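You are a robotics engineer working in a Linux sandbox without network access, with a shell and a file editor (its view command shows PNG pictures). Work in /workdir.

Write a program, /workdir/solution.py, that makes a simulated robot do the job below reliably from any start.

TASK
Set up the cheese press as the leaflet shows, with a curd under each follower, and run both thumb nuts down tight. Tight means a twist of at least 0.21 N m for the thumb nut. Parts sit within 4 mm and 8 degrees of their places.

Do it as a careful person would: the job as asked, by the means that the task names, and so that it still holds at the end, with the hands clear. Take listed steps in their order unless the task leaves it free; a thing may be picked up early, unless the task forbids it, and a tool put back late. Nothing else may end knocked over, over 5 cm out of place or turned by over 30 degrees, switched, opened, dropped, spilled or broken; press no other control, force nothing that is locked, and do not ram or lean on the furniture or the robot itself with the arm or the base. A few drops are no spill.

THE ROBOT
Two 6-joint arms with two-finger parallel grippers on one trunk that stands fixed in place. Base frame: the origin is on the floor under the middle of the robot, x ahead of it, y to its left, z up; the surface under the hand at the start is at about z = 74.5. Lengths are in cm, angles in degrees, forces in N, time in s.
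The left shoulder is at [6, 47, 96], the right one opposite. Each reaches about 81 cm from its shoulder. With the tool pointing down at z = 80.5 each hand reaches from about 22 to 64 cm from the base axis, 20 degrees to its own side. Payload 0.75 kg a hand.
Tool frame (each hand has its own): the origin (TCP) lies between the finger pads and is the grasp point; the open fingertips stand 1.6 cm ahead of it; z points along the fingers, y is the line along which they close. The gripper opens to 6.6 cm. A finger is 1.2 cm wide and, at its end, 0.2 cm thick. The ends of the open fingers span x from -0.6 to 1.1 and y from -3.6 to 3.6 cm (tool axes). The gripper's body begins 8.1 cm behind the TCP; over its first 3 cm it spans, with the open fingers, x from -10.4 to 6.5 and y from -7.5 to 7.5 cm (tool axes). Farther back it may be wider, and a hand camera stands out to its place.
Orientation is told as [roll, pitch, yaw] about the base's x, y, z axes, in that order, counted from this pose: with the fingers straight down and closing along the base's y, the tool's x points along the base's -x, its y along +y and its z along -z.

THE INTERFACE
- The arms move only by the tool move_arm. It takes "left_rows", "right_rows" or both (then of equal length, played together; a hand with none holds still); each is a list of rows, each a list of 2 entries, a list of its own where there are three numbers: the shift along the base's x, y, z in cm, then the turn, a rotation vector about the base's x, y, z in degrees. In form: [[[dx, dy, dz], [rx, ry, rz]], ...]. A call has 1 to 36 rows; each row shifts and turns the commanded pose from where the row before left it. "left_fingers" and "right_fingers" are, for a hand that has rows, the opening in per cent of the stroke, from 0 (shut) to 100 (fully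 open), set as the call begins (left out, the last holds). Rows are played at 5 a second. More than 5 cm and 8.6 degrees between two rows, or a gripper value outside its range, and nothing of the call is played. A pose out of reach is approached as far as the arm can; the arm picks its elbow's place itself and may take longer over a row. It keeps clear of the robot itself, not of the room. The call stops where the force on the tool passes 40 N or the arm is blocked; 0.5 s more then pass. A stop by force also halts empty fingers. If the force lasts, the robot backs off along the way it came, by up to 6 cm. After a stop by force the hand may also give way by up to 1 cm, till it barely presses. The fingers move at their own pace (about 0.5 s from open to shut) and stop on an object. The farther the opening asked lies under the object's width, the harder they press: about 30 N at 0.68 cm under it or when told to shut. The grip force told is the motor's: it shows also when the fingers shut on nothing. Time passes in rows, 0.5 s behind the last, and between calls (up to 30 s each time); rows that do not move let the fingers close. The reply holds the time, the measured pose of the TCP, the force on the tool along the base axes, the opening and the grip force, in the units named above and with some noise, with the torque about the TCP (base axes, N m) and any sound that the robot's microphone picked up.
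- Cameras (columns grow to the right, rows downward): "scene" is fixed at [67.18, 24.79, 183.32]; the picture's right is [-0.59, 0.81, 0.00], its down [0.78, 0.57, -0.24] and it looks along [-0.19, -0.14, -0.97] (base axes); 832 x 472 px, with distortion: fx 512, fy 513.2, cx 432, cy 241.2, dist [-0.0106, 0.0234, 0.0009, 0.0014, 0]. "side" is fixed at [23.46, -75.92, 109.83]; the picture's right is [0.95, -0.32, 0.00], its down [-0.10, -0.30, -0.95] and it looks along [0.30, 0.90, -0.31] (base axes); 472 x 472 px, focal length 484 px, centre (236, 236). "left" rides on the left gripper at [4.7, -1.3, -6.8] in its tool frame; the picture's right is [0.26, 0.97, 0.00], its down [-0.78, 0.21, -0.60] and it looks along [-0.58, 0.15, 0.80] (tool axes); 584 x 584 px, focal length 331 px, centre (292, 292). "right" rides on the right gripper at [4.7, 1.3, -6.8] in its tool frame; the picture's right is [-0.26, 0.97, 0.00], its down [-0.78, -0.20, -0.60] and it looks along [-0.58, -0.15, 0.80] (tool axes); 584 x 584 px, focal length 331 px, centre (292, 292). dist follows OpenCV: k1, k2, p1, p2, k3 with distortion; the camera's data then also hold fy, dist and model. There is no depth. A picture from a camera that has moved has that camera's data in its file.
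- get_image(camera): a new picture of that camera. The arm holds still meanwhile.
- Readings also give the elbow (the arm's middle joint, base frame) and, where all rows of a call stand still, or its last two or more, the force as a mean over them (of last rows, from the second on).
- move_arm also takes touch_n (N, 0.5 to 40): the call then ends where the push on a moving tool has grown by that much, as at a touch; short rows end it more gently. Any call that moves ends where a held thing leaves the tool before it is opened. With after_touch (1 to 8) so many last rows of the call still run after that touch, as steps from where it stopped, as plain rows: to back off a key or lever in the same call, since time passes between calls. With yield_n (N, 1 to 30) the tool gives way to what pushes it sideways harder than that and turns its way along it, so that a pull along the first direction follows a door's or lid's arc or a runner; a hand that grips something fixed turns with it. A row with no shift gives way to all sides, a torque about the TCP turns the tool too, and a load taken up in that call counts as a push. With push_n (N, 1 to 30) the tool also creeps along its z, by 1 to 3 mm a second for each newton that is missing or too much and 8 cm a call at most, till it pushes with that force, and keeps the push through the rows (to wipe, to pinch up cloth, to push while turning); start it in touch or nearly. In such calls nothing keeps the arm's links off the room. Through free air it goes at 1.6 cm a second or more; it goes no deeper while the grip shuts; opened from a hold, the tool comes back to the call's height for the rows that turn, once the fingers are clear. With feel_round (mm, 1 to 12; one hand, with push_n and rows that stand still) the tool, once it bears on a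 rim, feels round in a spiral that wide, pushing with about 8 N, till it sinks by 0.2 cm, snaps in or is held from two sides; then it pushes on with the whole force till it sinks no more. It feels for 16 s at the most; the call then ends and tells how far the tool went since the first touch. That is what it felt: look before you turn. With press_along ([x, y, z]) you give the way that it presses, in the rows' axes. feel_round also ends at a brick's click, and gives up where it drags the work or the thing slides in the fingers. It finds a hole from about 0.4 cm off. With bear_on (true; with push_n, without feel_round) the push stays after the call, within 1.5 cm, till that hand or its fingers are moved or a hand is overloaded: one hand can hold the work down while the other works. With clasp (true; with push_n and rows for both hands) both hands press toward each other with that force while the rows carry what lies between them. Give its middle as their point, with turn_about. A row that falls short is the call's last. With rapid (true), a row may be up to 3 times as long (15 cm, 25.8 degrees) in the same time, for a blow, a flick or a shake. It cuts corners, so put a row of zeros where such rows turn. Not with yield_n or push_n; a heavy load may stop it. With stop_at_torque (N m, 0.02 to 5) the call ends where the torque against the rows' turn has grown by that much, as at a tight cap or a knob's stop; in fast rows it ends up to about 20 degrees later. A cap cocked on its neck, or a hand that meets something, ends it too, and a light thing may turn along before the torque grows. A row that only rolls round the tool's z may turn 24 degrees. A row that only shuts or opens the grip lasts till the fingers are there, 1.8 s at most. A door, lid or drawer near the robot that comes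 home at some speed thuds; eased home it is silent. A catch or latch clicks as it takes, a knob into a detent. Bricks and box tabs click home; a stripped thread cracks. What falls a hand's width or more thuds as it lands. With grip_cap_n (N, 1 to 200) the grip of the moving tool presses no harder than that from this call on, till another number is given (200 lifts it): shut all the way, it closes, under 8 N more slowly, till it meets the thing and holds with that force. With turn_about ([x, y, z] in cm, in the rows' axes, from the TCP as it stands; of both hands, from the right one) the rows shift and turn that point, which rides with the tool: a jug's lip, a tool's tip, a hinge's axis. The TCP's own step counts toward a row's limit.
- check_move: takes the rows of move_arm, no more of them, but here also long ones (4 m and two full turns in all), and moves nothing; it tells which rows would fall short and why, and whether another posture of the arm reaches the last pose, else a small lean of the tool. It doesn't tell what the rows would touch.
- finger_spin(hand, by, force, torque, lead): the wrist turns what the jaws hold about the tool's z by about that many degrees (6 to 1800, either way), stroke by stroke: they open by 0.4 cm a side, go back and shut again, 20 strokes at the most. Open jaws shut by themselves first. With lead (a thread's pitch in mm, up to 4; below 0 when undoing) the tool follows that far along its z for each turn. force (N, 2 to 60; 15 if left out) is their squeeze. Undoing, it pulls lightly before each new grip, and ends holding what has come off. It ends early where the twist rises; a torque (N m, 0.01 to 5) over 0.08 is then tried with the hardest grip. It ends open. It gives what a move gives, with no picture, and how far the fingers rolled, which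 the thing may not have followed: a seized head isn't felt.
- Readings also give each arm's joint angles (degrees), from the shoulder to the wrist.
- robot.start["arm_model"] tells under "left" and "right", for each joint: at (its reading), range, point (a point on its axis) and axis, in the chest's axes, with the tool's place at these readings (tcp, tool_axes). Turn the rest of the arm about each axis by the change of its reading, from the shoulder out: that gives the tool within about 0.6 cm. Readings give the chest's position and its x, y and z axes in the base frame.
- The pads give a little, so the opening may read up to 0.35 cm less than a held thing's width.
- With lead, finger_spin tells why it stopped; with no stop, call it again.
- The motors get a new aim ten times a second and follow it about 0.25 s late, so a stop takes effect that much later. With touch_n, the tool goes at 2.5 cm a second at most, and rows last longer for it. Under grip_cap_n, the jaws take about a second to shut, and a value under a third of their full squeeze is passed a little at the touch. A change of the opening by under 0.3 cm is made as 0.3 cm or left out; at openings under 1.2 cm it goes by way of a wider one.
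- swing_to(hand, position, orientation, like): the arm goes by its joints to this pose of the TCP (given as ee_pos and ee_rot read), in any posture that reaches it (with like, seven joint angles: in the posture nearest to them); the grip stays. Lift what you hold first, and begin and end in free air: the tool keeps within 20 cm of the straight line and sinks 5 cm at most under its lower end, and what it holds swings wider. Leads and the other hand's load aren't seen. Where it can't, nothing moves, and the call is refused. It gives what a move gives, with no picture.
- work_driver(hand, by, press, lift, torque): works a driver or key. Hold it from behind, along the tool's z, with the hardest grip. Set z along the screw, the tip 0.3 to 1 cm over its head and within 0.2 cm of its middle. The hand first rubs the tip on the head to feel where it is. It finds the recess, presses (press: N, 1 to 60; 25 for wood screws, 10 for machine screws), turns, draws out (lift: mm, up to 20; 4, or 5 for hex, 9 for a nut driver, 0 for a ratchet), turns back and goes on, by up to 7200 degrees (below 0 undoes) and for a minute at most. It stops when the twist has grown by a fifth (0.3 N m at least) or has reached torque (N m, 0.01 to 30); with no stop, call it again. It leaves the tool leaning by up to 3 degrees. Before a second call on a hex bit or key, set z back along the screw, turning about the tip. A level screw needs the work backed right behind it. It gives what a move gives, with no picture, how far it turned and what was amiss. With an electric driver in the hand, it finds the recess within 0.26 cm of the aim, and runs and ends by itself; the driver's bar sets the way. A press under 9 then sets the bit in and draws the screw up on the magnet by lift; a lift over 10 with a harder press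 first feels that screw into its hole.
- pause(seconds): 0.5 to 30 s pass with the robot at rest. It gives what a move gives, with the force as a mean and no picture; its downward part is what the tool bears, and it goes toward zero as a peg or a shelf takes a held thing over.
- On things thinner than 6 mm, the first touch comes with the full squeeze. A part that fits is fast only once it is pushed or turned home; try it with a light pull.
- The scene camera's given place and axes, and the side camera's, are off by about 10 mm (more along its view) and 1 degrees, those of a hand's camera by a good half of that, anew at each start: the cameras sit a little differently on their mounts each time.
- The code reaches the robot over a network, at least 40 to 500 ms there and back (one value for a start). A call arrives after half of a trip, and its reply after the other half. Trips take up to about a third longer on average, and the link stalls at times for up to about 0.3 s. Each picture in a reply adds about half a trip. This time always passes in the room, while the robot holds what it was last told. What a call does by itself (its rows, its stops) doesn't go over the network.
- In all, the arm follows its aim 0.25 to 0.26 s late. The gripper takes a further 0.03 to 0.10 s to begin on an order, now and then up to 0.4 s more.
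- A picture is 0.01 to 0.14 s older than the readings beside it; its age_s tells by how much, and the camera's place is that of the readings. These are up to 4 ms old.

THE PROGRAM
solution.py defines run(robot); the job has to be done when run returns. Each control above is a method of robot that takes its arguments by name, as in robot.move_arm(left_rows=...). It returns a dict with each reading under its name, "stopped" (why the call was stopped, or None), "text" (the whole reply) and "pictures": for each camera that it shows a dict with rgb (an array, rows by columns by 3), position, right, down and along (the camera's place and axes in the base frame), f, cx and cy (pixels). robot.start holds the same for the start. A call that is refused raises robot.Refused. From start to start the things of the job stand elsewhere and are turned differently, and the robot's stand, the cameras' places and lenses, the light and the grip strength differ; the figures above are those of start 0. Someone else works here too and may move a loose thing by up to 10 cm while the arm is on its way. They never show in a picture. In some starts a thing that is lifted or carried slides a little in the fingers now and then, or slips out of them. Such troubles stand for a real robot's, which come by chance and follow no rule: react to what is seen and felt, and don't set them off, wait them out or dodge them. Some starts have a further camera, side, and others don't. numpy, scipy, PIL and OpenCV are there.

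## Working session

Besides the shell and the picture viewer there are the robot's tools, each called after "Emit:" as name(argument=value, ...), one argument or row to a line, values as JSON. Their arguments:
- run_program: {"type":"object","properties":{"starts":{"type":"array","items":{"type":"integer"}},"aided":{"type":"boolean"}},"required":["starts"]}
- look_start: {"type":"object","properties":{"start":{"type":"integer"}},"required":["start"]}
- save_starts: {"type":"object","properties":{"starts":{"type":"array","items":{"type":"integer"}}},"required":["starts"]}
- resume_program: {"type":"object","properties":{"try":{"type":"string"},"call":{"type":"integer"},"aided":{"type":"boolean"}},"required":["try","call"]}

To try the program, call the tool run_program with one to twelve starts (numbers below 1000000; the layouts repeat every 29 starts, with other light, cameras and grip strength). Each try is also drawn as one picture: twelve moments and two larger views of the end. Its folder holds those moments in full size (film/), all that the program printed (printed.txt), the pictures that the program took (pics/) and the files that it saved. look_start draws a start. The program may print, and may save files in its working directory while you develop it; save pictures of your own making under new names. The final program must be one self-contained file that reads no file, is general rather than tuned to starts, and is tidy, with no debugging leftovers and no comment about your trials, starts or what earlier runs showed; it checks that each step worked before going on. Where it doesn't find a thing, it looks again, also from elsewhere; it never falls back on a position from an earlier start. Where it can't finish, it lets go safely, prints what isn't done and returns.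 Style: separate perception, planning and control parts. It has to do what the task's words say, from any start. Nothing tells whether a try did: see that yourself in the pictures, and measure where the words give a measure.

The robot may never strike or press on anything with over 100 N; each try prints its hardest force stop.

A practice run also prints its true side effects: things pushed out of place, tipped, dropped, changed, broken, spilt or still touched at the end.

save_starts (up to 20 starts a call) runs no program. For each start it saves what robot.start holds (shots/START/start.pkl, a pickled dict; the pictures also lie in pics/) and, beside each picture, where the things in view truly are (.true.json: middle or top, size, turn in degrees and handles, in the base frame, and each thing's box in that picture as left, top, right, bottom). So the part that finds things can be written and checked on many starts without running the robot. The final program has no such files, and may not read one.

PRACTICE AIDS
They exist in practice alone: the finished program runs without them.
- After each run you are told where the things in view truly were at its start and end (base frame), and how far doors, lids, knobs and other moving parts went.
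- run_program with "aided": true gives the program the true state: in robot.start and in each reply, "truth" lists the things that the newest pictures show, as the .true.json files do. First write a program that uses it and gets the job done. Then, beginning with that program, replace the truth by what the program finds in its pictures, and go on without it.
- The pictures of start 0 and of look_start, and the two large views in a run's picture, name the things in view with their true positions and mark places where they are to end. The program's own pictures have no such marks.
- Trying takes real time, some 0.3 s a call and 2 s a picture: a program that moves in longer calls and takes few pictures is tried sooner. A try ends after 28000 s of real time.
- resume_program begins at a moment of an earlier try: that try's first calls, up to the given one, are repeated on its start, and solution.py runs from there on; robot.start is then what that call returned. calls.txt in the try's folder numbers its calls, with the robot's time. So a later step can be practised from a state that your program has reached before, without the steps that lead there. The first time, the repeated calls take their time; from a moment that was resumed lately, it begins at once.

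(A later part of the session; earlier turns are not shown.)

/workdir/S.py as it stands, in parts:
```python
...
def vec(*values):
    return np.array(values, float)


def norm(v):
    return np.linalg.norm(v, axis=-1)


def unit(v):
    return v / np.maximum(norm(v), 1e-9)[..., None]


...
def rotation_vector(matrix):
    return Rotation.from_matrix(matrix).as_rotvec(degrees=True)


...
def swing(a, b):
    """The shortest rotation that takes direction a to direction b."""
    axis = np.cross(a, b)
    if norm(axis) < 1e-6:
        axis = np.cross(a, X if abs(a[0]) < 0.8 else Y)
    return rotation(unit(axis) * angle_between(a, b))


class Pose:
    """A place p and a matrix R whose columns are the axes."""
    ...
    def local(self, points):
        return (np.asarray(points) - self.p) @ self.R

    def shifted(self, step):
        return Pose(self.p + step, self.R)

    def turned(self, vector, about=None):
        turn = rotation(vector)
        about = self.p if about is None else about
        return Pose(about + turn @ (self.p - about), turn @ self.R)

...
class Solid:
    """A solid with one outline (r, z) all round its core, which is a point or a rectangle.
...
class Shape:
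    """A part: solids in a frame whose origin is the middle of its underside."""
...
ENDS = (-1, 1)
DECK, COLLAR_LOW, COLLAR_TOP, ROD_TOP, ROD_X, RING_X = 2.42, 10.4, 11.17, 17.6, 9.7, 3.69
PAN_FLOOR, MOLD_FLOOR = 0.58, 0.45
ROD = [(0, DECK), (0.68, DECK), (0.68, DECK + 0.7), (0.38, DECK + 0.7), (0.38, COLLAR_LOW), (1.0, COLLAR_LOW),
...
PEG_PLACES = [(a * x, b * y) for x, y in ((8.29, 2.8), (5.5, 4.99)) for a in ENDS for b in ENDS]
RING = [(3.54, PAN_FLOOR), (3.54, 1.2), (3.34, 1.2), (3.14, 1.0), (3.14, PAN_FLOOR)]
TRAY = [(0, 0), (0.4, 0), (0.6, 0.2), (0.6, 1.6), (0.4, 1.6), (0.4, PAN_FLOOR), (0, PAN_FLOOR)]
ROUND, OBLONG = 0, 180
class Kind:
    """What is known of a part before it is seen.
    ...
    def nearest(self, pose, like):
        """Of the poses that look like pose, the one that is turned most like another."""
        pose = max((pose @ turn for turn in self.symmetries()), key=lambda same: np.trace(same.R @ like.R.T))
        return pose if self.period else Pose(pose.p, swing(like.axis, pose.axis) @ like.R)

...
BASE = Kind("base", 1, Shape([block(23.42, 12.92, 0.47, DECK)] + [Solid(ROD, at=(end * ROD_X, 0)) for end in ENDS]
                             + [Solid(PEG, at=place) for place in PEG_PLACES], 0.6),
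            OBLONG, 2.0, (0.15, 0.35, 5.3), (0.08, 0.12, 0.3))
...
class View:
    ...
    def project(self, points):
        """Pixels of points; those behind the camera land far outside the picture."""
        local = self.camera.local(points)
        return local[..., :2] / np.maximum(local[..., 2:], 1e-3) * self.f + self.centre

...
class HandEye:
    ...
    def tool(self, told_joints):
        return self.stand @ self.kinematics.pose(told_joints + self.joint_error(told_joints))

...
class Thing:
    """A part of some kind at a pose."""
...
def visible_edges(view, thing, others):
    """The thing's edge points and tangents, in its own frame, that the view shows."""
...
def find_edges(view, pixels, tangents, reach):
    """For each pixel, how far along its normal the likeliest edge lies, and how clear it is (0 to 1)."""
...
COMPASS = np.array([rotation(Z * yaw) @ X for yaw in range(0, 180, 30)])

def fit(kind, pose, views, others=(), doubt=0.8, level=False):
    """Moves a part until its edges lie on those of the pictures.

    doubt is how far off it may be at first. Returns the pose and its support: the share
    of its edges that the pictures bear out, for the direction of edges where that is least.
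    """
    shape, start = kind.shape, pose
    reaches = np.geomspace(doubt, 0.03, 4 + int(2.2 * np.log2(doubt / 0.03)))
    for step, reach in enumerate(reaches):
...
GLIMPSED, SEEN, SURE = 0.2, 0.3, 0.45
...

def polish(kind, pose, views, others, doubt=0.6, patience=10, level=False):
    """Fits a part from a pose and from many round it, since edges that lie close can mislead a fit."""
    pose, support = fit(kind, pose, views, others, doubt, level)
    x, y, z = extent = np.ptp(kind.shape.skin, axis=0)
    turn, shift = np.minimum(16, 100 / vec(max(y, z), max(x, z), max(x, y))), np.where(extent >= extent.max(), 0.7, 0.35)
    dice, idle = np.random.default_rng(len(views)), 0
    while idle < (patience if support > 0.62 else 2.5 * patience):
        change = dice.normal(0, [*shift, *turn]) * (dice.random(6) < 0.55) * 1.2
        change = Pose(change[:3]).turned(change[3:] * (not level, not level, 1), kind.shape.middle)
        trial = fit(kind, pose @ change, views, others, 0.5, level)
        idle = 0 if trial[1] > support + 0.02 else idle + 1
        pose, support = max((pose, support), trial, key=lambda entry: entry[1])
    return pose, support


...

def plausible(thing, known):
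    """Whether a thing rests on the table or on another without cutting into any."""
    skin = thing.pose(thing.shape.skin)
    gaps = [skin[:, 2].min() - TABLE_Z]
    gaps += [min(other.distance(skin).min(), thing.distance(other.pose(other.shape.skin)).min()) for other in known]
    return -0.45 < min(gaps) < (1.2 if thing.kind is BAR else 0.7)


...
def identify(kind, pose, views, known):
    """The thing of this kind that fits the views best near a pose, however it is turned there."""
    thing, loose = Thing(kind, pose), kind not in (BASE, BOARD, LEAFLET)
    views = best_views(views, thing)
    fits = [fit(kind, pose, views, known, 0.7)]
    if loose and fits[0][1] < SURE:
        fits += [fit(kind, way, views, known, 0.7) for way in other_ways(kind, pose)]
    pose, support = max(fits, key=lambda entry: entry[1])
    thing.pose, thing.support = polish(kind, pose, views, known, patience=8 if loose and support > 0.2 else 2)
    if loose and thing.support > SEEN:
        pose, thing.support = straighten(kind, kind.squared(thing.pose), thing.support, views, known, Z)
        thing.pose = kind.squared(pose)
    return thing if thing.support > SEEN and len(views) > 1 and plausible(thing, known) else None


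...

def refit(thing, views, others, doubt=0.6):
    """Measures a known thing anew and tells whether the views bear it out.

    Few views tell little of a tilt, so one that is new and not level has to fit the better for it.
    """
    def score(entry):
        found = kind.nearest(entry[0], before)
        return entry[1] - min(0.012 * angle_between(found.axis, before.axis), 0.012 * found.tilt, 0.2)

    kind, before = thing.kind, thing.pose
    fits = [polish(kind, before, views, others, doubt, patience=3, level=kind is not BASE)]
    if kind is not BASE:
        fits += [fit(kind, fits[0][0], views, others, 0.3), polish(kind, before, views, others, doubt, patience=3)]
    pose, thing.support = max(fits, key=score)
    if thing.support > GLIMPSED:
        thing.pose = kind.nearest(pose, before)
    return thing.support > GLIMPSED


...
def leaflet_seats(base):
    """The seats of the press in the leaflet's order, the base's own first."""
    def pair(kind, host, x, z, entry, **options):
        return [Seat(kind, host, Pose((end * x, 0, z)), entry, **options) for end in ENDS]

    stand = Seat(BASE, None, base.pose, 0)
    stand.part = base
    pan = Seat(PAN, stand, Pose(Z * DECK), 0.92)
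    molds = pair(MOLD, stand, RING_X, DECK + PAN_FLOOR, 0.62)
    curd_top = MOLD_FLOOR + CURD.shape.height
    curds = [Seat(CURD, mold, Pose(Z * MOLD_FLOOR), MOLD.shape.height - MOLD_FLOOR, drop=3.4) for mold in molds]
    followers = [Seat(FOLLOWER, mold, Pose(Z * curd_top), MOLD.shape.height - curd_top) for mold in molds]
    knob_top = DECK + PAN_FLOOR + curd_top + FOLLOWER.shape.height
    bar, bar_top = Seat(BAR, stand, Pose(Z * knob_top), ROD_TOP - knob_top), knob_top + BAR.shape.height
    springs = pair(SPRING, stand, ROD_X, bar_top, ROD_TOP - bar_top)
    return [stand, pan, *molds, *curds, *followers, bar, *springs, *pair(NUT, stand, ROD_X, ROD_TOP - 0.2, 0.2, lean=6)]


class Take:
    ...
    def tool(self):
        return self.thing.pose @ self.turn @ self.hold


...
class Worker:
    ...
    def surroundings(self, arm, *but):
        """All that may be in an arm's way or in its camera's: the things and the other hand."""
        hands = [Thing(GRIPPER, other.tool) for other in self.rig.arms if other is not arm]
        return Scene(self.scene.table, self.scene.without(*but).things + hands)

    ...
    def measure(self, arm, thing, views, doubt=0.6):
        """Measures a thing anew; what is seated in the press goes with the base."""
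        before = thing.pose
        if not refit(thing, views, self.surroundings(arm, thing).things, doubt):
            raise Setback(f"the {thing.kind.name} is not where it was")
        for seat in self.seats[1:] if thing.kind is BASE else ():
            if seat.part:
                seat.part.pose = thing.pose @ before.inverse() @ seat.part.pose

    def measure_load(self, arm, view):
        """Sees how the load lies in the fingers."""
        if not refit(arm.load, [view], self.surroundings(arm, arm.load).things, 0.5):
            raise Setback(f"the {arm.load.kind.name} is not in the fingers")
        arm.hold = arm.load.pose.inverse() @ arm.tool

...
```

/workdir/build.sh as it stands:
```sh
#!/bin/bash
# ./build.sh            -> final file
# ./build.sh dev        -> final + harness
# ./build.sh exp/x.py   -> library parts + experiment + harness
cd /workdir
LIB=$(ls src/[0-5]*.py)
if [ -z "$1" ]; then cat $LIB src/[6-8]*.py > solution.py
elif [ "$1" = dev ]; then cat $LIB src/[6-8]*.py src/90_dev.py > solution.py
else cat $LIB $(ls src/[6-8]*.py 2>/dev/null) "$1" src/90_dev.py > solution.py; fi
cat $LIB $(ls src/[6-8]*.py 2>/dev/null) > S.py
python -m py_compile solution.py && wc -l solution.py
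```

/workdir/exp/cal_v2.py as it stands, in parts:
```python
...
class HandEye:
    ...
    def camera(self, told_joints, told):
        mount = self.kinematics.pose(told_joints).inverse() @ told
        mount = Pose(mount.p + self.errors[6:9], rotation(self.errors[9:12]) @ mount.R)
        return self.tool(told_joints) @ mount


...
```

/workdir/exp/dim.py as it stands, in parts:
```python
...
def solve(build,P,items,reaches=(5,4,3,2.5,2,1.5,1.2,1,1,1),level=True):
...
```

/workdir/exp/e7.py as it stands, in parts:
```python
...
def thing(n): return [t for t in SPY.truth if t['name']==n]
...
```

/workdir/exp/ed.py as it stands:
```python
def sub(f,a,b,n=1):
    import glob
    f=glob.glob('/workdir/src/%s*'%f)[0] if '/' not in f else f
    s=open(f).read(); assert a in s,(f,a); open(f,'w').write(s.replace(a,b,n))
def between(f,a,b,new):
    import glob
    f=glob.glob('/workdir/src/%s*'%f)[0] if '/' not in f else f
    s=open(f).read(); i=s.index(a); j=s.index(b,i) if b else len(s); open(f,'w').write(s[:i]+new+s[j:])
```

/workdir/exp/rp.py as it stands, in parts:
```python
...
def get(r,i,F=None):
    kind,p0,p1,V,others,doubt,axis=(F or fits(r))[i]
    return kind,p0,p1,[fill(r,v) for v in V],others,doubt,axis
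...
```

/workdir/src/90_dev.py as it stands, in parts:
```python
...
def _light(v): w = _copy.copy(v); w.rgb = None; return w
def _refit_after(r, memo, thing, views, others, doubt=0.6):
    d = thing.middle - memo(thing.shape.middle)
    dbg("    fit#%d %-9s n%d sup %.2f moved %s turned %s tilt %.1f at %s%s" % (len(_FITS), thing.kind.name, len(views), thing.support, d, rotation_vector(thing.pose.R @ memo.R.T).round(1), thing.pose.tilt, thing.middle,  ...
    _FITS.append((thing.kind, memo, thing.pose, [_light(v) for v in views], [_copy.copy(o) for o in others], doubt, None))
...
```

View /workdir/v/a.png

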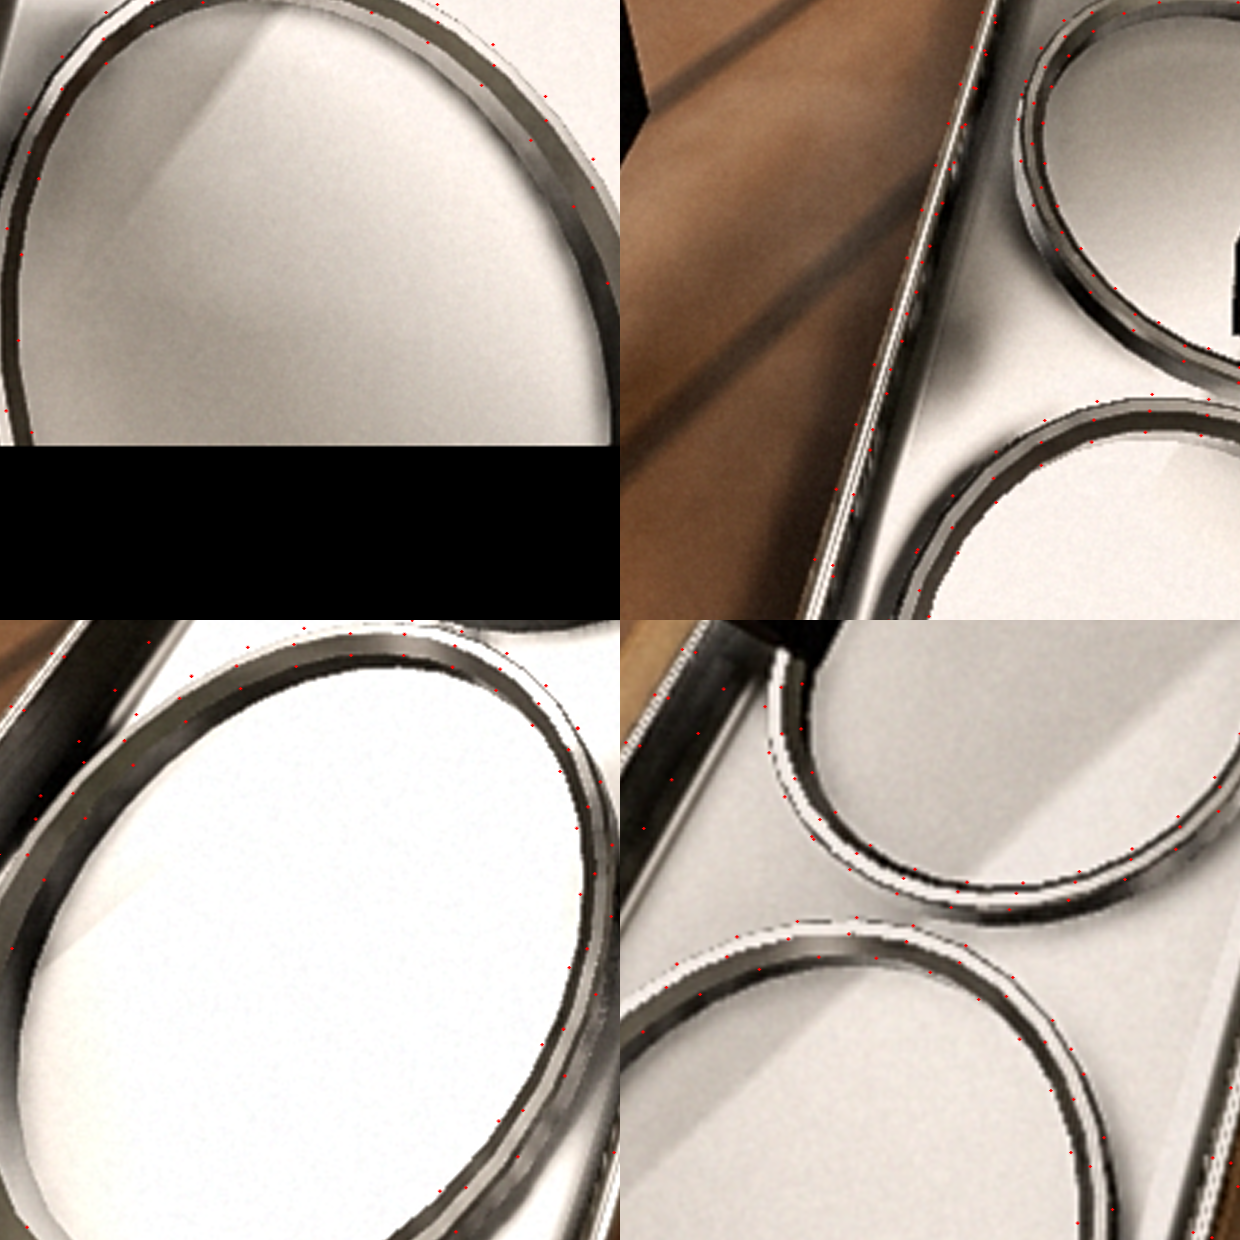

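```bash
cd /workdir && export OMP_NUM_THREADS=1; PYTHONPATH=exp python - <<'E'
from ed import *
between('25',"def fit(kind",None,'''class Guess:
    """A pose that is expected, and how far a point of the part, the pivot, may shift and turn from it along some axes."""

    def __init__(self, pose, shift, turn, pivot, axes=np.eye(3)):
        self.pose, self.pivot, self.doubt = pose, pivot, 2 * np.max(shift)
        self.scale = np.kron(np.eye(2), axes.T) / np.r_[np.ones(3) * shift, np.ones(3) * turn][:, None]

    @classmethod
    def resting(cls, thing, doubt):
        """For a thing that stands where it was seen or put, give or take doubt."""
        turn = min(np.degrees(doubt / 2 / thing.shape.radius), 4)
        tilt = 0.25 if thing.kind is BASE else min(turn, 2)
        return cls(thing.pose, (doubt / 2, doubt / 2, min(doubt / 2, 0.15)), (tilt, tilt, turn), thing.shape.middle)

    @classmethod
    def held(cls, thing, tool):
        """For a thing between the pads, along which it may slide and turn."""
        return cls(thing.pose, (0.15, 0.08, 0.15), (1, 2, 1), thing.pose.local(tool.p), tool.R)

    def departure(self, pose):
        return self.scale @ np.r_[pose(self.pivot) - self.pose(self.pivot), rotation_vector(pose.R @ self.pose.R.T)]

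    def surprise(self, pose):
        """How much more support a pose needs than the expected one."""
        return min(0.03 * np.log1p(self.departure(pose) ** 2).sum(), 0.28)


def fit(kind, pose, views, others=(), doubt=0.8, guess=None):
    """Moves a part until its edges lie on those of the pictures.

    doubt is how far off it may be at first. Returns the pose and its support: the share of its
    edges that the pictures bear out, for the direction of edges where that is least. With a
    guess, which draws the part toward it, a direction without any edges does not count.
    """
    shape = kind.shape
    prior = guess or Guess(pose, 2 * doubt + 0.4, np.degrees((2 * doubt + 0.4) / shape.radius), shape.middle)
    reaches = np.geomspace(doubt, 0.03, 4 + int(2.2 * np.log2(doubt / 0.03)))
    for step, reach in enumerate(reaches):
        if step % 4 == 0:
            seen = [(view, *visible_edges(view, Thing(kind, pose), others)) for view in views]
            seen = [entry for entry in seen if len(entry[1]) > 3]
        if not seen:
            return pose, 0.0
        pivot, slopes, misses, weights, agree = pose(prior.pivot), [], [], [], []
        for view, points, tangents in seen:
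            world = pose(points)
            pixels, *nudged = view.project(world + 0.01 * np.r_[[0 * X], np.eye(3)][:, None])
            gradient = (np.stack(nudged, -1) - pixels[..., None]) / 0.01
            pixels_per_cm = view.f[0] / np.median(norm(world - view.camera.p))
            width = np.clip(reach * pixels_per_cm, 1.0, 14)
            miss, clear, normals = find_edges(view, pixels, unit(np.einsum("nij,nj->ni", gradient, tangents @ pose.R.T)), width)
            push = np.einsum("ni,nij->nj", normals, gradient)
            slopes.append(np.c_[push, np.radians(np.cross(world - pivot, push))] / width)
            misses.append(miss / width)
            weights.append(clear)
            agree.append(clear * np.exp(-0.5 * (miss / max(1.2, 0.04 * pixels_per_cm)) ** 2))
        slopes, misses, weights, agree = np.vstack(slopes), *map(np.concatenate, (misses, weights, agree))
        stiffness, change = (1 + len(misses) / 25) * prior.scale.T, np.zeros(6)
        for _ in range(3):
            trust = weights / (1 + ((misses - slopes @ change) / 0.7) ** 2) ** 2
            change = np.linalg.solve((slopes.T * trust) @ slopes + stiffness @ prior.scale,
                                     slopes.T @ (trust * misses) - stiffness @ prior.departure(pose))
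        pose = pose.turned(change[3:], pivot).shifted(change[:3])
    ways, unseen = (unit(slopes[:, :3]) @ COMPASS.T) ** 4, 0.02 * len(agree) + 2
    return pose, ((agree @ ways + unseen * agree.mean() * bool(guess)) / (ways.sum(0) + unseen)).min()
''')
between('30',"def polish(","def plausible(",'''def polish(kind, pose, views, others, doubt=0.6, patience=10, guess=None):
    """Fits a part from a pose and from many round it, since edges that lie close can mislead a fit."""
    def worth(entry):
        return entry[1] - (guess.surprise(entry[0]) if guess else 0)

    best = fit(kind, pose, views, others, doubt, guess)
    x, y, z = extent = np.ptp(kind.shape.skin, axis=0)
    turn, shift = np.minimum(16, 100 / vec(max(y, z), max(x, z), max(x, y))), np.where(extent >= extent.max(), 0.7, 0.35)
    dice, idle = np.random.default_rng(len(views)), 0
    while idle < (patience if best[1] > 0.62 else 2.5 * patience):
        change = dice.normal(0, [*shift, *turn]) * (dice.random(6) < 0.55) * (0.4 if guess else 1.2)
        start = best[0] @ Pose(change[:3]).turned(change[3:], kind.shape.middle)
        trial = fit(kind, start, views, others, 0.15 if guess else 0.5, guess)
        idle = 0 if worth(trial) > worth(best) + 0.02 else idle + 1
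        best = max(best, trial, key=worth)
    return best


def straighten(kind, pose, support, views, others):
    """Stands a fitted part level, unless the views clearly tell of a tilt."""
    middle = kind.shape.middle
    if pose.tilt < 15:
        R = swing(pose.axis, Z) @ pose.R
        guess = Guess(Pose(pose(middle) - R @ middle, R), 0.5, (0.2, 0.2, 8), middle)
        straight = polish(kind, guess.pose, views, others, 0.4, 2, guess)
        if straight[1] > support - 0.05:
            return straight[0], min(straight[1], support)
    return pose, support


''')
sub('30',"thing.support, views, known, Z)","thing.support, views, known)")
between('30',"def refit(",None,'''def refit(thing, guess, views, others):
    """Measures a known thing anew and tells whether the views bear it out."""
    kind = thing.kind
    fits = [polish(kind, guess.pose, views, others, guess.doubt, 3, guess)]
    if fits[0][1] < 0.62:
        pose, support = polish(kind, guess.pose, views, others, 0.8, 3)
        fits.append((kind.nearest(pose, guess.pose), support))
    pose, thing.support = max(fits, key=lambda entry: entry[1] - guess.surprise(entry[0]))
    if thing.support > GLIMPSED:
        thing.pose = pose
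    return thing.support > GLIMPSED
''')
sub('60',"refit(thing, views, self.surroundings(arm, thing).things, doubt)","refit(thing, Guess.resting(thing, doubt), views, self.surroundings(arm, thing).things)")
sub('60',"refit(arm.load, [view], self.surroundings(arm, arm.load).things, 0.5)","refit(arm.load, Guess.held(arm.load, arm.tool), [view], self.surroundings(arm, arm.load).things)")
sub('90',"def _refit_after(r, memo, thing, views, others, doubt=0.6):","def _refit_after(r, memo, thing, doubt, views, others):")
E
./build.sh dev
cat > exp/d2.py <<'E'
from rp import *
r=sys.argv[1]; F=fits(r)
for i in (map(int,sys.argv[2:]) if sys.argv[2:] else range(len(F))):
    kind,p0,p1,V,others,doubt,axis=get(r,i,F); t=Thing(kind,p0); t0=time.time()
    g=doubt if isinstance(doubt,Guess) else Guess.held(t,V[-1].tool) if doubt==.5 else Guess.resting(t,doubt)
    refit(t,g,V,others); m=kind.shape.middle
    print(i,'%-9s'%kind.name,'old',p1(m)-p0(m),'new',t.middle-p0(m),rotation_vector(t.pose.R@p0.R.T).round(1),'tilt %.1f sup %.2f  %.1fs'%(t.pose.tilt,t.support,time.time()-t0),t.middle)
E
python exp/d2.py 016
```

```text
1857 solution.py
0 whey pan  old [-0.11 -0.01  0.01] new [-0.11 -0.02  0.01] [-0.2 -0.6 -0. ] tilt 2.3 sup 0.67  0.1s [65.55 45.88 76.23]
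1 whey pan  old [-0.    0.01 -0.02] new [-0.  0.  0.] [0.1 0.  0. ] tilt 0.5 sup 0.62  0.1s [65.55 45.88 76.23]
2 whey pan  old [-0.04 -0.14  0.37] new [-0.   -0.02  0.04] [ 0.1 -0.1 -0.1] tilt 1.5 sup 0.41  0.3s [65.05 46.01 77.15]
3 whey pan  old [ 0.   -0.    0.01] new [0.   0.   0.02] [-0.2  0.1  0.1] tilt 0.4 sup 0.64  0.0s [47.99 16.14 79.03]
4 whey pan  old [ 0.44 -0.15 -0.07] new [ 0.27 -0.01  0.03] [ 0.2 -0.9 -0.2] tilt 0.9 sup 0.55  0.4s [48.27 15.99 75.33]
5 whey pan  old [-0.03  0.03 -0.01] new [-0.03  0.03 -0.02] [ 0.4 -0.1 -0. ] tilt 0.4 sup 0.77  0.1s [48.4  15.88 75.21]
6 whey pan  old [-0.  0.  0.] new [-0.    0.01 -0.01] [ 0.2 -0.1  0. ] tilt 0.2 sup 0.74  0.1s [48.41 15.89 75.2 ]
7 whey pan  old [-0.04  0.28  0.38] new [-0.02  0.02 -0.03] [ 0.1  0.  -0.2] tilt 0.8 sup 0.50  0.3s [48.27 16.19 76.46]
8 whey pan  old [-0.02 -0.08 -0.12] new [ 0.   -0.01 -0.01] [-0.  0. -0.] tilt 0.4 sup 0.57  0.3s [46.06 14.   78.8 ]
9 whey pan  old [-0.25 -0.08 -0.09] new [-0.25 -0.07 -0.06] [ 0.7 -0.4 -2.8] tilt 0.8 sup 0.68  0.2s [45.75 13.93 75.24]
10 whey pan  old [ 0.   -0.02 -0.03] new [ 0.   -0.02 -0.01] [ 0.2 -0.  -0. ] tilt 0.2 sup 0.74  0.1s [45.75 13.9  75.2 ]
11 whey pan  old [-0.01  0.    0.01] new [-0.01  0.    0.01] [ 0.1  0.  -0. ] tilt 0.1 sup 0.70  0.1s [45.74 13.9  75.19]
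12 whey pan  old [0.19 0.2  0.46] new [ 0.02 -0.02 -0.02] [-0.3 -0.3 -0.1] tilt 0.1 sup 0.41  0.2s [45.59 14.03 76.64]
13 whey pan  old [-0.1  -0.05 -0.05] new [-0. -0.  0.] [-0.1 -0.   0.1] tilt 0.2 sup 0.53  0.2s [45.71 14.06 78.31]
14 whey pan  old [ 0.11 -0.3  -0.08] new [ 0.1  -0.27 -0.02] [ 0.4 -0.  -0.7] tilt 0.4 sup 0.71  0.1s [46.1  13.73 75.28]
15 whey pan  old [-0.05  0.01  0.03] new [-0.05  0.01  0.02] [ 0.1 -0.1  0.1] tilt 0.1 sup 0.65  0.1s [46.06 13.72 75.24]
16 whey pan  old [-0.02 -0.    0.01] new [-0.01 -0.    0.01] [ 0.1 -0.1  0. ] tilt 0.1 sup 0.62  0.6s [46.04 13.71 75.26]
17 whey pan  old [-0.08  0.    0.26] new [-0.02  0.01 -0.02] [-0.3 -0.   0.3] tilt 0.5 sup 0.54  0.3s [45.58 13.59 76.84]
18 whey pan  old [ 0.08 -0.03 -0.04] new [ 0.   -0.01  0.01] [ 0.  -0.1  0. ] tilt 0.4 sup 0.55  0.2s [28.01  0.05 81.73]
19 base      old [-0.09  0.05 -0.11] new [-0.06  0.06 -0.02] [ 0.  -0.   0.4] tilt 0.2 sup 0.52  0.2s [28.17  0.06 83.2 ]
20 whey pan  old [-0.01  0.01  0.02] new [-0.    0.    0.01] [0.1 0.  0. ] tilt 0.3 sup 0.64  0.1s [27.83  0.19 79.22]
21 base      old [ 0.01 -0.02 -0.03] new [-0.01 -0.   -0.01] [ 0.  0. -0.] tilt 0.6 sup 0.50  0.4s [28.12  0.04 83.11]
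22 base      old [-0.01 -0.09  0.11] new [-0.02 -0.1   0.1 ] [-0.1  0.  -0.2] tilt 0.5 sup 0.61  0.4s [28.13 -0.07 83.19]
23 whey pan  old [-0.09 -0.15  0.21] new [-0.03 -0.2   0.06] [-0.2 -0.5 -0.3] tilt 0.5 sup 0.67  0.1s [28.14 -0.12 77.57]
24 mold      old [-0.05 -0.03 -0.04] new [-0.06 -0.03 -0.03] [ 0.1  0.  -0. ] tilt 0.2 sup 0.80  0.0s [46.62 52.2  78.46]
25 mold      old [-0.01  0.    0.  ] new [-0.01  0.    0.  ] [-0.1  0.   0. ] tilt 0.3 sup 0.74  0.1s [46.61 52.2  78.45]
26 mold      old [-0.01  0.06  0.03] new [ 0.02  0.05 -0.03] [-0.  -0.3  0.1] tilt 0.3 sup 0.57  0.2s [46.78 52.24 80.69]
27 mold      old [ 0.02 -0.01 -0.02] new [ 0.   -0.    0.01] [-0.   0.1 -0. ] tilt 0.1 sup 0.62  0.2s [27.85 -3.62 83.21]
28 base      old [ 0.23 -0.21 -0.17] new [ 0.02 -0.01 -0.05] [-0.  0.  0.] tilt 0.3 sup 0.63  0.1s [28.15 -0.07 83.15]
29 whey pan  old [-0.13  0.2   0.25] new [-0.13  0.17  0.01] [-0.2  0.6  0.8] tilt 2.1 sup 0.65  0.2s [28.06 -0.08 77.56]
30 mold      old [-0.   -0.    0.01] new [ 0.   -0.01  0.01] [-0.1 -0.1 -0. ] tilt 0.2 sup 0.64  0.1s [27.97 -3.42 80.94]
31 base      old [0.03 0.52 0.07] new [-0.01  0.    0.02] [0. 0. 0.] tilt 1.3 sup 0.55  0.4s [28.35 -0.27 83.05]
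32 whey pan  old [ 0.03 -0.46 -0.  ] new [-0.   -0.46 -0.13] [ 0.3  2.1 -1.3] tilt 4.7 sup 0.58  0.6s [28.01 -0.05 77.74]
33 base      old [-0.23 -0.36  0.  ] new [ 0.03 -0.06  0.04] [-0.  -0.  -0.1] tilt 1.8 sup 0.34  0.5s [28.42  0.19 83.14]
34 whey pan  old [ 0.06  0.32 -0.16] new [ 0.06  0.1  -0.02] [ 0.   0.2 -0.1] tilt 0.8 sup 0.61  0.5s [28.06 -0.29 77.85]
35 mold      old [-0.03 -0.11 -0.11] new [-0.03 -0.1  -0.07] [ 0.2 -0.2  0. ] tilt 0.3 sup 0.67  0.1s [28.1  -3.84 80.26]
36 mold      old [-0.06 -0.03 -0.06] new [-0.06 -0.02 -0.04] [-0.  -0.2 -0. ] tilt 0.1 sup 0.80  0.1s [58.99 28.73 78.42]
37 mold      old [-0.03 -0.   -0.02] new [-0.02 -0.   -0.01] [-0.1  0.1 -0. ] tilt 0.2 sup 0.67  0.1s [58.98 28.73 78.39]
38 mold      old [-0.01  0.02  0.09] new [ 0.01 -0.01  0.01] [ 0.4 -0.1 -0.1] tilt 1.1 sup 0.64  0.0s [58.55 28.79 79.67]
39 mold      old [-0.  0.  0.] new [0. 0. 0.] [-0.  -0.1 -0. ] tilt 0.6 sup 0.64  0.0s [27.95  3.55 83.99]
40 base      old [0. 0. 0.] new [-0.02 -0.    0.03] [-0.   0.   0.1] tilt 0.4 sup 0.86  0.1s [28.15 -0.11 83.13]
```

```bash
cd /workdir && export OMP_NUM_THREADS=1; cat > exp/tune.py <<'E'
from rp import *
def tune(make,x,data,steps=(.08,.04,.02),names=None):
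    """data: list of (pose, views, others); maximises mean support over outline parameters"""
    x=np.array(x,float); poses=[d[0] for d in data]
    def ev(x,update=False):
        k=make(x); r=[]
        for j,(p,V,o) in enumerate(data):
            q,s=fit(k,poses[j],V,o,.08,Guess(poses[j],.15,1.0,k.shape.middle)); r.append(s)
            if update: poses[j]=q
        return np.mean(r)
    best=ev(x,True); best=ev(x,True); print('start %.3f'%best,x)
    for h in steps:
        for rep in range(2):
            for i in range(len(x)):
                for sg in (1,-1):
                    while True:
                        y=x.copy(); y[i]+=sg*h; s=ev(y)
                        if s>best+.001: best,x=s,y
                        else: break
            best=ev(x,True)
        print('%.2f %.3f'%(h,best),x)
    return x
if __name__=='__main__':
    F=fits('016'); data=[]
    for i in (1,6,11,16,4,9,14,23):
        kind,p0,p1,V,others,doubt,axis=get('016',i,F); data.append((p1,V,others))
    def make(x):
        ro,zt,rc,zw,ri,fl,ti,to,rx,tz=x
        ring=[(ro,fl),(ro,zt),(rc,zt),(ri,zw),(ri,fl)]; tray=[(0,0),(.4,0),(to,.2),(to,tz),(ti,tz),(ti,fl),(0,fl)]
        return Kind('p',1,Shape([Solid(tray,(7.14,3.86))]+[Solid(ring,at=(e*rx,0)) for e in ENDS],.7),180)
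    tune(make,[3.54,1.2,3.34,1.0,3.14,.5,.4,.6,3.69,1.6],data)
E
time python exp/tune.py
```

```text
start 0.697 [3.54 1.2  3.34 1.   3.14 0.5  0.4  0.6  3.69 1.6 ]
0.08 0.791 [3.46 1.2  3.34 1.   3.14 0.26 0.4  0.52 3.69 1.68]
0.04 0.791 [3.46 1.2  3.34 1.   3.14 0.26 0.4  0.52 3.69 1.68]
0.02 0.798 [3.46 1.2  3.34 1.   3.16 0.28 0.4  0.54 3.69 1.64]
real	0m19.505s
user	0m19.184s
sys	0m0.202s
```

```bash
cd /workdir && export OMP_NUM_THREADS=1; PYTHONPATH=exp python - <<'E'
from ed import *
sub('10',"RING = [(3.54, PAN_FLOOR), (3.54, 1.2), (3.34, 1.2), (3.14, 1.0), (3.14, PAN_FLOOR)]","RING = [(3.47, PAN_FLOOR), (3.47, 1.2), (3.34, 1.2), (3.16, 1.0), (3.16, PAN_FLOOR)]")
sub('10',"PAN_FLOOR, MOLD_FLOOR = 0.58, 0.45","PAN_FLOOR, MOLD_FLOOR = 0.3, 0.45")
sub('10',"(0.6, 0.2), (0.6, 1.6), (0.4, 1.6), (0.4, PAN_FLOOR)","(0.56, 0.2), (0.56, 1.63), (0.4, 1.63), (0.4, PAN_FLOOR)")
sub('10',"= 2.42, 10.4","= 2.46, 10.4")
sub('40',"DECK + PAN_FLOOR, 0.62)","DECK + PAN_FLOOR, 0.9)")
sub('30',"""    fits = [polish(kind, guess.pose, views, others, guess.doubt, 3, guess)]
    if fits[0][1] < 0.62:
        pose, support = polish(kind, guess.pose, views, others, 0.8, 3)
        fits.append((kind.nearest(pose, guess.pose), support))
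""","""    fits = [polish(kind, guess.pose, views, others, guess.doubt, 3, guess)]
    pose = kind.nearest(polish(kind, guess.pose, views, others, 0.7, 3)[0], guess.pose)
    fits.append(fit(kind, pose, views, others, 0.05, Guess(pose, 0.1, 1, guess.pivot)))
""")
E
./build.sh dev; python exp/d2.py 016 | cut -c1-130 | grep -v mold; echo 016_start0 >> resume.txt
```

```text
1856 solution.py
0 whey pan  old [-0.11 -0.01  0.01] new [-0.11 -0.02  0.03] [-0.3 -0.8  0.1] tilt 2.2 sup 0.73  0.1s [65.55 45.87 76.26]
1 whey pan  old [-0.    0.01 -0.02] new [-0.01  0.01 -0.02] [ 0.1  0.1 -0. ] tilt 0.6 sup 0.69  0.4s [65.54 45.89 76.22]
2 whey pan  old [-0.04 -0.14  0.37] new [-0.01 -0.06  0.03] [-0.2 -0.1 -0.2] tilt 1.5 sup 0.45  0.2s [65.04 45.97 77.17]
3 whey pan  old [ 0.   -0.    0.01] new [-0.    0.01  0.01] [-0.1 -0.1  0.3] tilt 0.5 sup 0.68  0.2s [47.99 16.15 79.04]
4 whey pan  old [ 0.44 -0.15 -0.07] new [ 0.4  -0.14  0.01] [-0.   0.1 -0. ] tilt 0.1 sup 0.79  0.2s [48.4  15.86 75.32]
5 whey pan  old [-0.03  0.03 -0.01] new [-0.03  0.02 -0.01] [ 0.1 -0.1  0. ] tilt 0.2 sup 0.82  0.1s [48.41 15.88 75.23]
6 whey pan  old [-0.  0.  0.] new [-0.   -0.   -0.01] [ 0.  -0.   0.1] tilt 0.0 sup 0.78  0.2s [48.41 15.88 75.23]
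7 whey pan  old [-0.04  0.28  0.38] new [-0.02  0.07  0.3 ] [-2.5  1.   0.3] tilt 2.4 sup 0.67  0.2s [48.27 16.23 76.81]
8 whey pan  old [-0.02 -0.08 -0.12] new [-0.    0.02  0.03] [ 0.2  0.3 -0.1] tilt 0.2 sup 0.63  0.2s [46.05 14.02 78.86]
9 whey pan  old [-0.25 -0.08 -0.09] new [-0.26 -0.07 -0.05] [ 0.7 -0.3 -2.7] tilt 0.8 sup 0.84  0.2s [45.74 13.93 75.26]
10 whey pan  old [ 0.   -0.02 -0.03] new [ 0.   -0.02 -0.02] [0.2 0.  0. ] tilt 0.2 sup 0.87  0.1s [45.75 13.89 75.21]
11 whey pan  old [-0.01  0.    0.01] new [-0.01  0.01  0.03] [ 0.4 -0.1  0.1] tilt 0.4 sup 0.80  0.2s [45.74 13.9  75.23]
12 whey pan  old [0.19 0.2  0.46] new [0.08 0.23 0.58] [2.3 0.9 1.6] tilt 2.9 sup 0.71  0.2s [45.65 14.28 77.26]
13 whey pan  old [-0.1  -0.05 -0.05] new [-0.02  0.01  0.04] [0.1 0.3 0. ] tilt 0.5 sup 0.63  0.1s [45.69 14.08 78.36]
14 whey pan  old [ 0.11 -0.3  -0.08] new [ 0.11 -0.31 -0.09] [-0.   0.1 -0.7] tilt 0.1 sup 0.85  0.1s [46.11 13.69 75.23]
15 whey pan  old [-0.05  0.01  0.03] new [-0.05  0.01  0.02] [ 0.  -0.1  0.1] tilt 0.1 sup 0.79  0.2s [46.05 13.71 75.25]
16 whey pan  old [-0.02 -0.    0.01] new [-0.01  0.   -0.01] [ 0.  -0.1 -0. ] tilt 0.1 sup 0.76  0.3s [46.04 13.71 75.26]
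17 whey pan  old [-0.08  0.    0.26] new [-0.09  0.01  0.26] [ 2.3 -2.6 -0.1] tilt 3.1 sup 0.74  0.2s [45.52 13.58 77.13]
18 whey pan  old [ 0.08 -0.03 -0.04] new [0.02 0.   0.03] [ 0.2 -0.4  0.2] tilt 0.6 sup 0.77  0.2s [28.02  0.06 81.77]
19 base      old [-0.09  0.05 -0.11] new [-0.06  0.06 -0.02] [ 0.  -0.   0.4] tilt 0.2 sup 0.49  0.2s [28.17  0.05 83.2 ]
20 whey pan  old [-0.01  0.01  0.02] new [-0.02  0.03  0.03] [1.3 0.4 0.2] tilt 1.5 sup 0.81  0.2s [27.82  0.22 79.25]
21 base      old [ 0.01 -0.02 -0.03] new [-0.01 -0.   -0.01] [-0.  0.  0.] tilt 0.6 sup 0.49  0.4s [28.12  0.04 83.11]
22 base      old [-0.01 -0.09  0.11] new [-0.02 -0.1   0.07] [-0.1  0.  -0.1] tilt 0.5 sup 0.58  0.4s [28.12 -0.07 83.16]
23 whey pan  old [-0.09 -0.15  0.21] new [-0.06 -0.17  0.13] [ 0.2 -0.7 -0.2] tilt 0.7 sup 0.79  0.3s [28.11 -0.1  77.65]
28 base      old [ 0.23 -0.21 -0.17] new [ 0.02 -0.01 -0.09] [-0.   0.   0.1] tilt 0.3 sup 0.63  0.3s [28.15 -0.07 83.12]
29 whey pan  old [-0.13  0.2   0.25] new [-0.1   0.18  0.14] [-0.4 -1.4  1.1] tilt 0.4 sup 0.78  0.2s [28.09 -0.06 77.71]
31 base      old [0.03 0.52 0.07] new [-0.01  0.   -0.01] [0. 0. 0.] tilt 1.3 sup 0.55  0.4s [28.35 -0.27 83.02]
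32 whey pan  old [ 0.03 -0.46 -0.  ] new [ 0.02 -0.33 -0.1 ] [ 0.1  2.4 -1.3] tilt 5.0 sup 0.53  0.5s [28.03  0.07 77.79]
33 base      old [-0.23 -0.36  0.  ] new [-0.22 -0.37  0.  ] [ 0.5 -2.  -0.2] tilt 0.6 sup 0.60  0.5s [28.18 -0.13 83.1 ]
34 whey pan  old [ 0.06  0.32 -0.16] new [ 0.06  0.32 -0.08] [ 0.1  0.4 -0.2] tilt 1.0 sup 0.81  0.4s [28.06 -0.07 77.8 ]
40 base      old [0. 0. 0.] new [-0.02 -0.   -0.01] [-0.   0.   0.1] tilt 0.4 sup 0.86  0.2s [28.15 -0.11 83.09]
```

Emit:
resume_program(
  try="013_start0",
  call=72,
  aided=true,
)

```text
start 0: the program ran to its end; ended at 370 s after 97 calls; force stops 0; side effects: cp curd2 is still touched; picture: runs/017_start0/film.png
truly, at the start (base frame, cm): cheese press base middle [44.9, 11.2, 83.3], turned 101.0 degrees; whey pan middle [66.7, 45.7, 76.3], turned 103.0 degrees; cheese mold middle [47.8, 52.1, 78.5], turned -107.0 degrees; cheese curd middle [54.2, -10.2, 77.5], turned -85.0 degrees; follower middle [36.8, -17.6, 77.3], turned 173.0 degrees; cheese mold middle [60.1, 28.6, 78.5], turned -52.0 degrees; cheese curd middle [55.0, -19.2, 77.5], turned -85.0 degrees; follower middle [41.3, -8.2, 77.7], turned -61.0 degrees; press bar middle [63.2, -17.9, 77.1], turned -85.0 degrees; press spring middle [48.5, 31.5, 77.0], turned 86.0 degrees; press spring middle [42.7, 27.6, 77.0], turned -178.0 degrees; thumb nut middle [57.5, -26.4, 76.3], turned 131.0 degrees; thumb nut middle [41.6, -28.9, 76.3], turned 155.0 degrees; second cheese press parts board middle [53.0, -18.8, 75.4], turned -85.0 degrees
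truly, at the end (base frame, cm): cheese press base middle [29.2, 0.0, 83.3], turned 91.0 degrees; whey pan middle [29.1, 0.1, 77.8], turned -89.0 degrees; cheese mold middle [29.0, 3.8, 80.4], turned 57.0 degrees; cheese curd middle [54.2, -10.2, 77.5], turned -85.0 degrees; follower middle [36.8, -17.6, 77.3], turned 173.0 degrees; cheese mold middle [29.2, -3.7, 80.4], turned -35.0 degrees; cheese curd middle [54.8, -19.4, 78.1], turned -85.0 degrees; follower middle [41.3, -8.2, 77.7], turned -61.0 degrees; press bar middle [63.2, -17.9, 77.1], turned -85.0 degrees; press spring middle [48.5, 31.5, 77.0], turned 86.0 degrees; press spring middle [42.7, 27.6, 77.0], turned -178.0 degrees; thumb nut middle [57.5, -26.4, 76.3], turned 131.0 degrees; thumb nut middle [41.6, -28.9, 76.3], turned 155.0 degrees; second cheese press parts board middle [53.0, -18.8, 75.4], turned -85.0 degrees; first cheese press parts board middle [53.5, 39.0, 75.6], turned -90.0 degrees; cheese press leaflet middle [79.5, 10.0, 87.8], turned -90.0 degrees
<run_path>.Setback: the curd is not in the fingers
```

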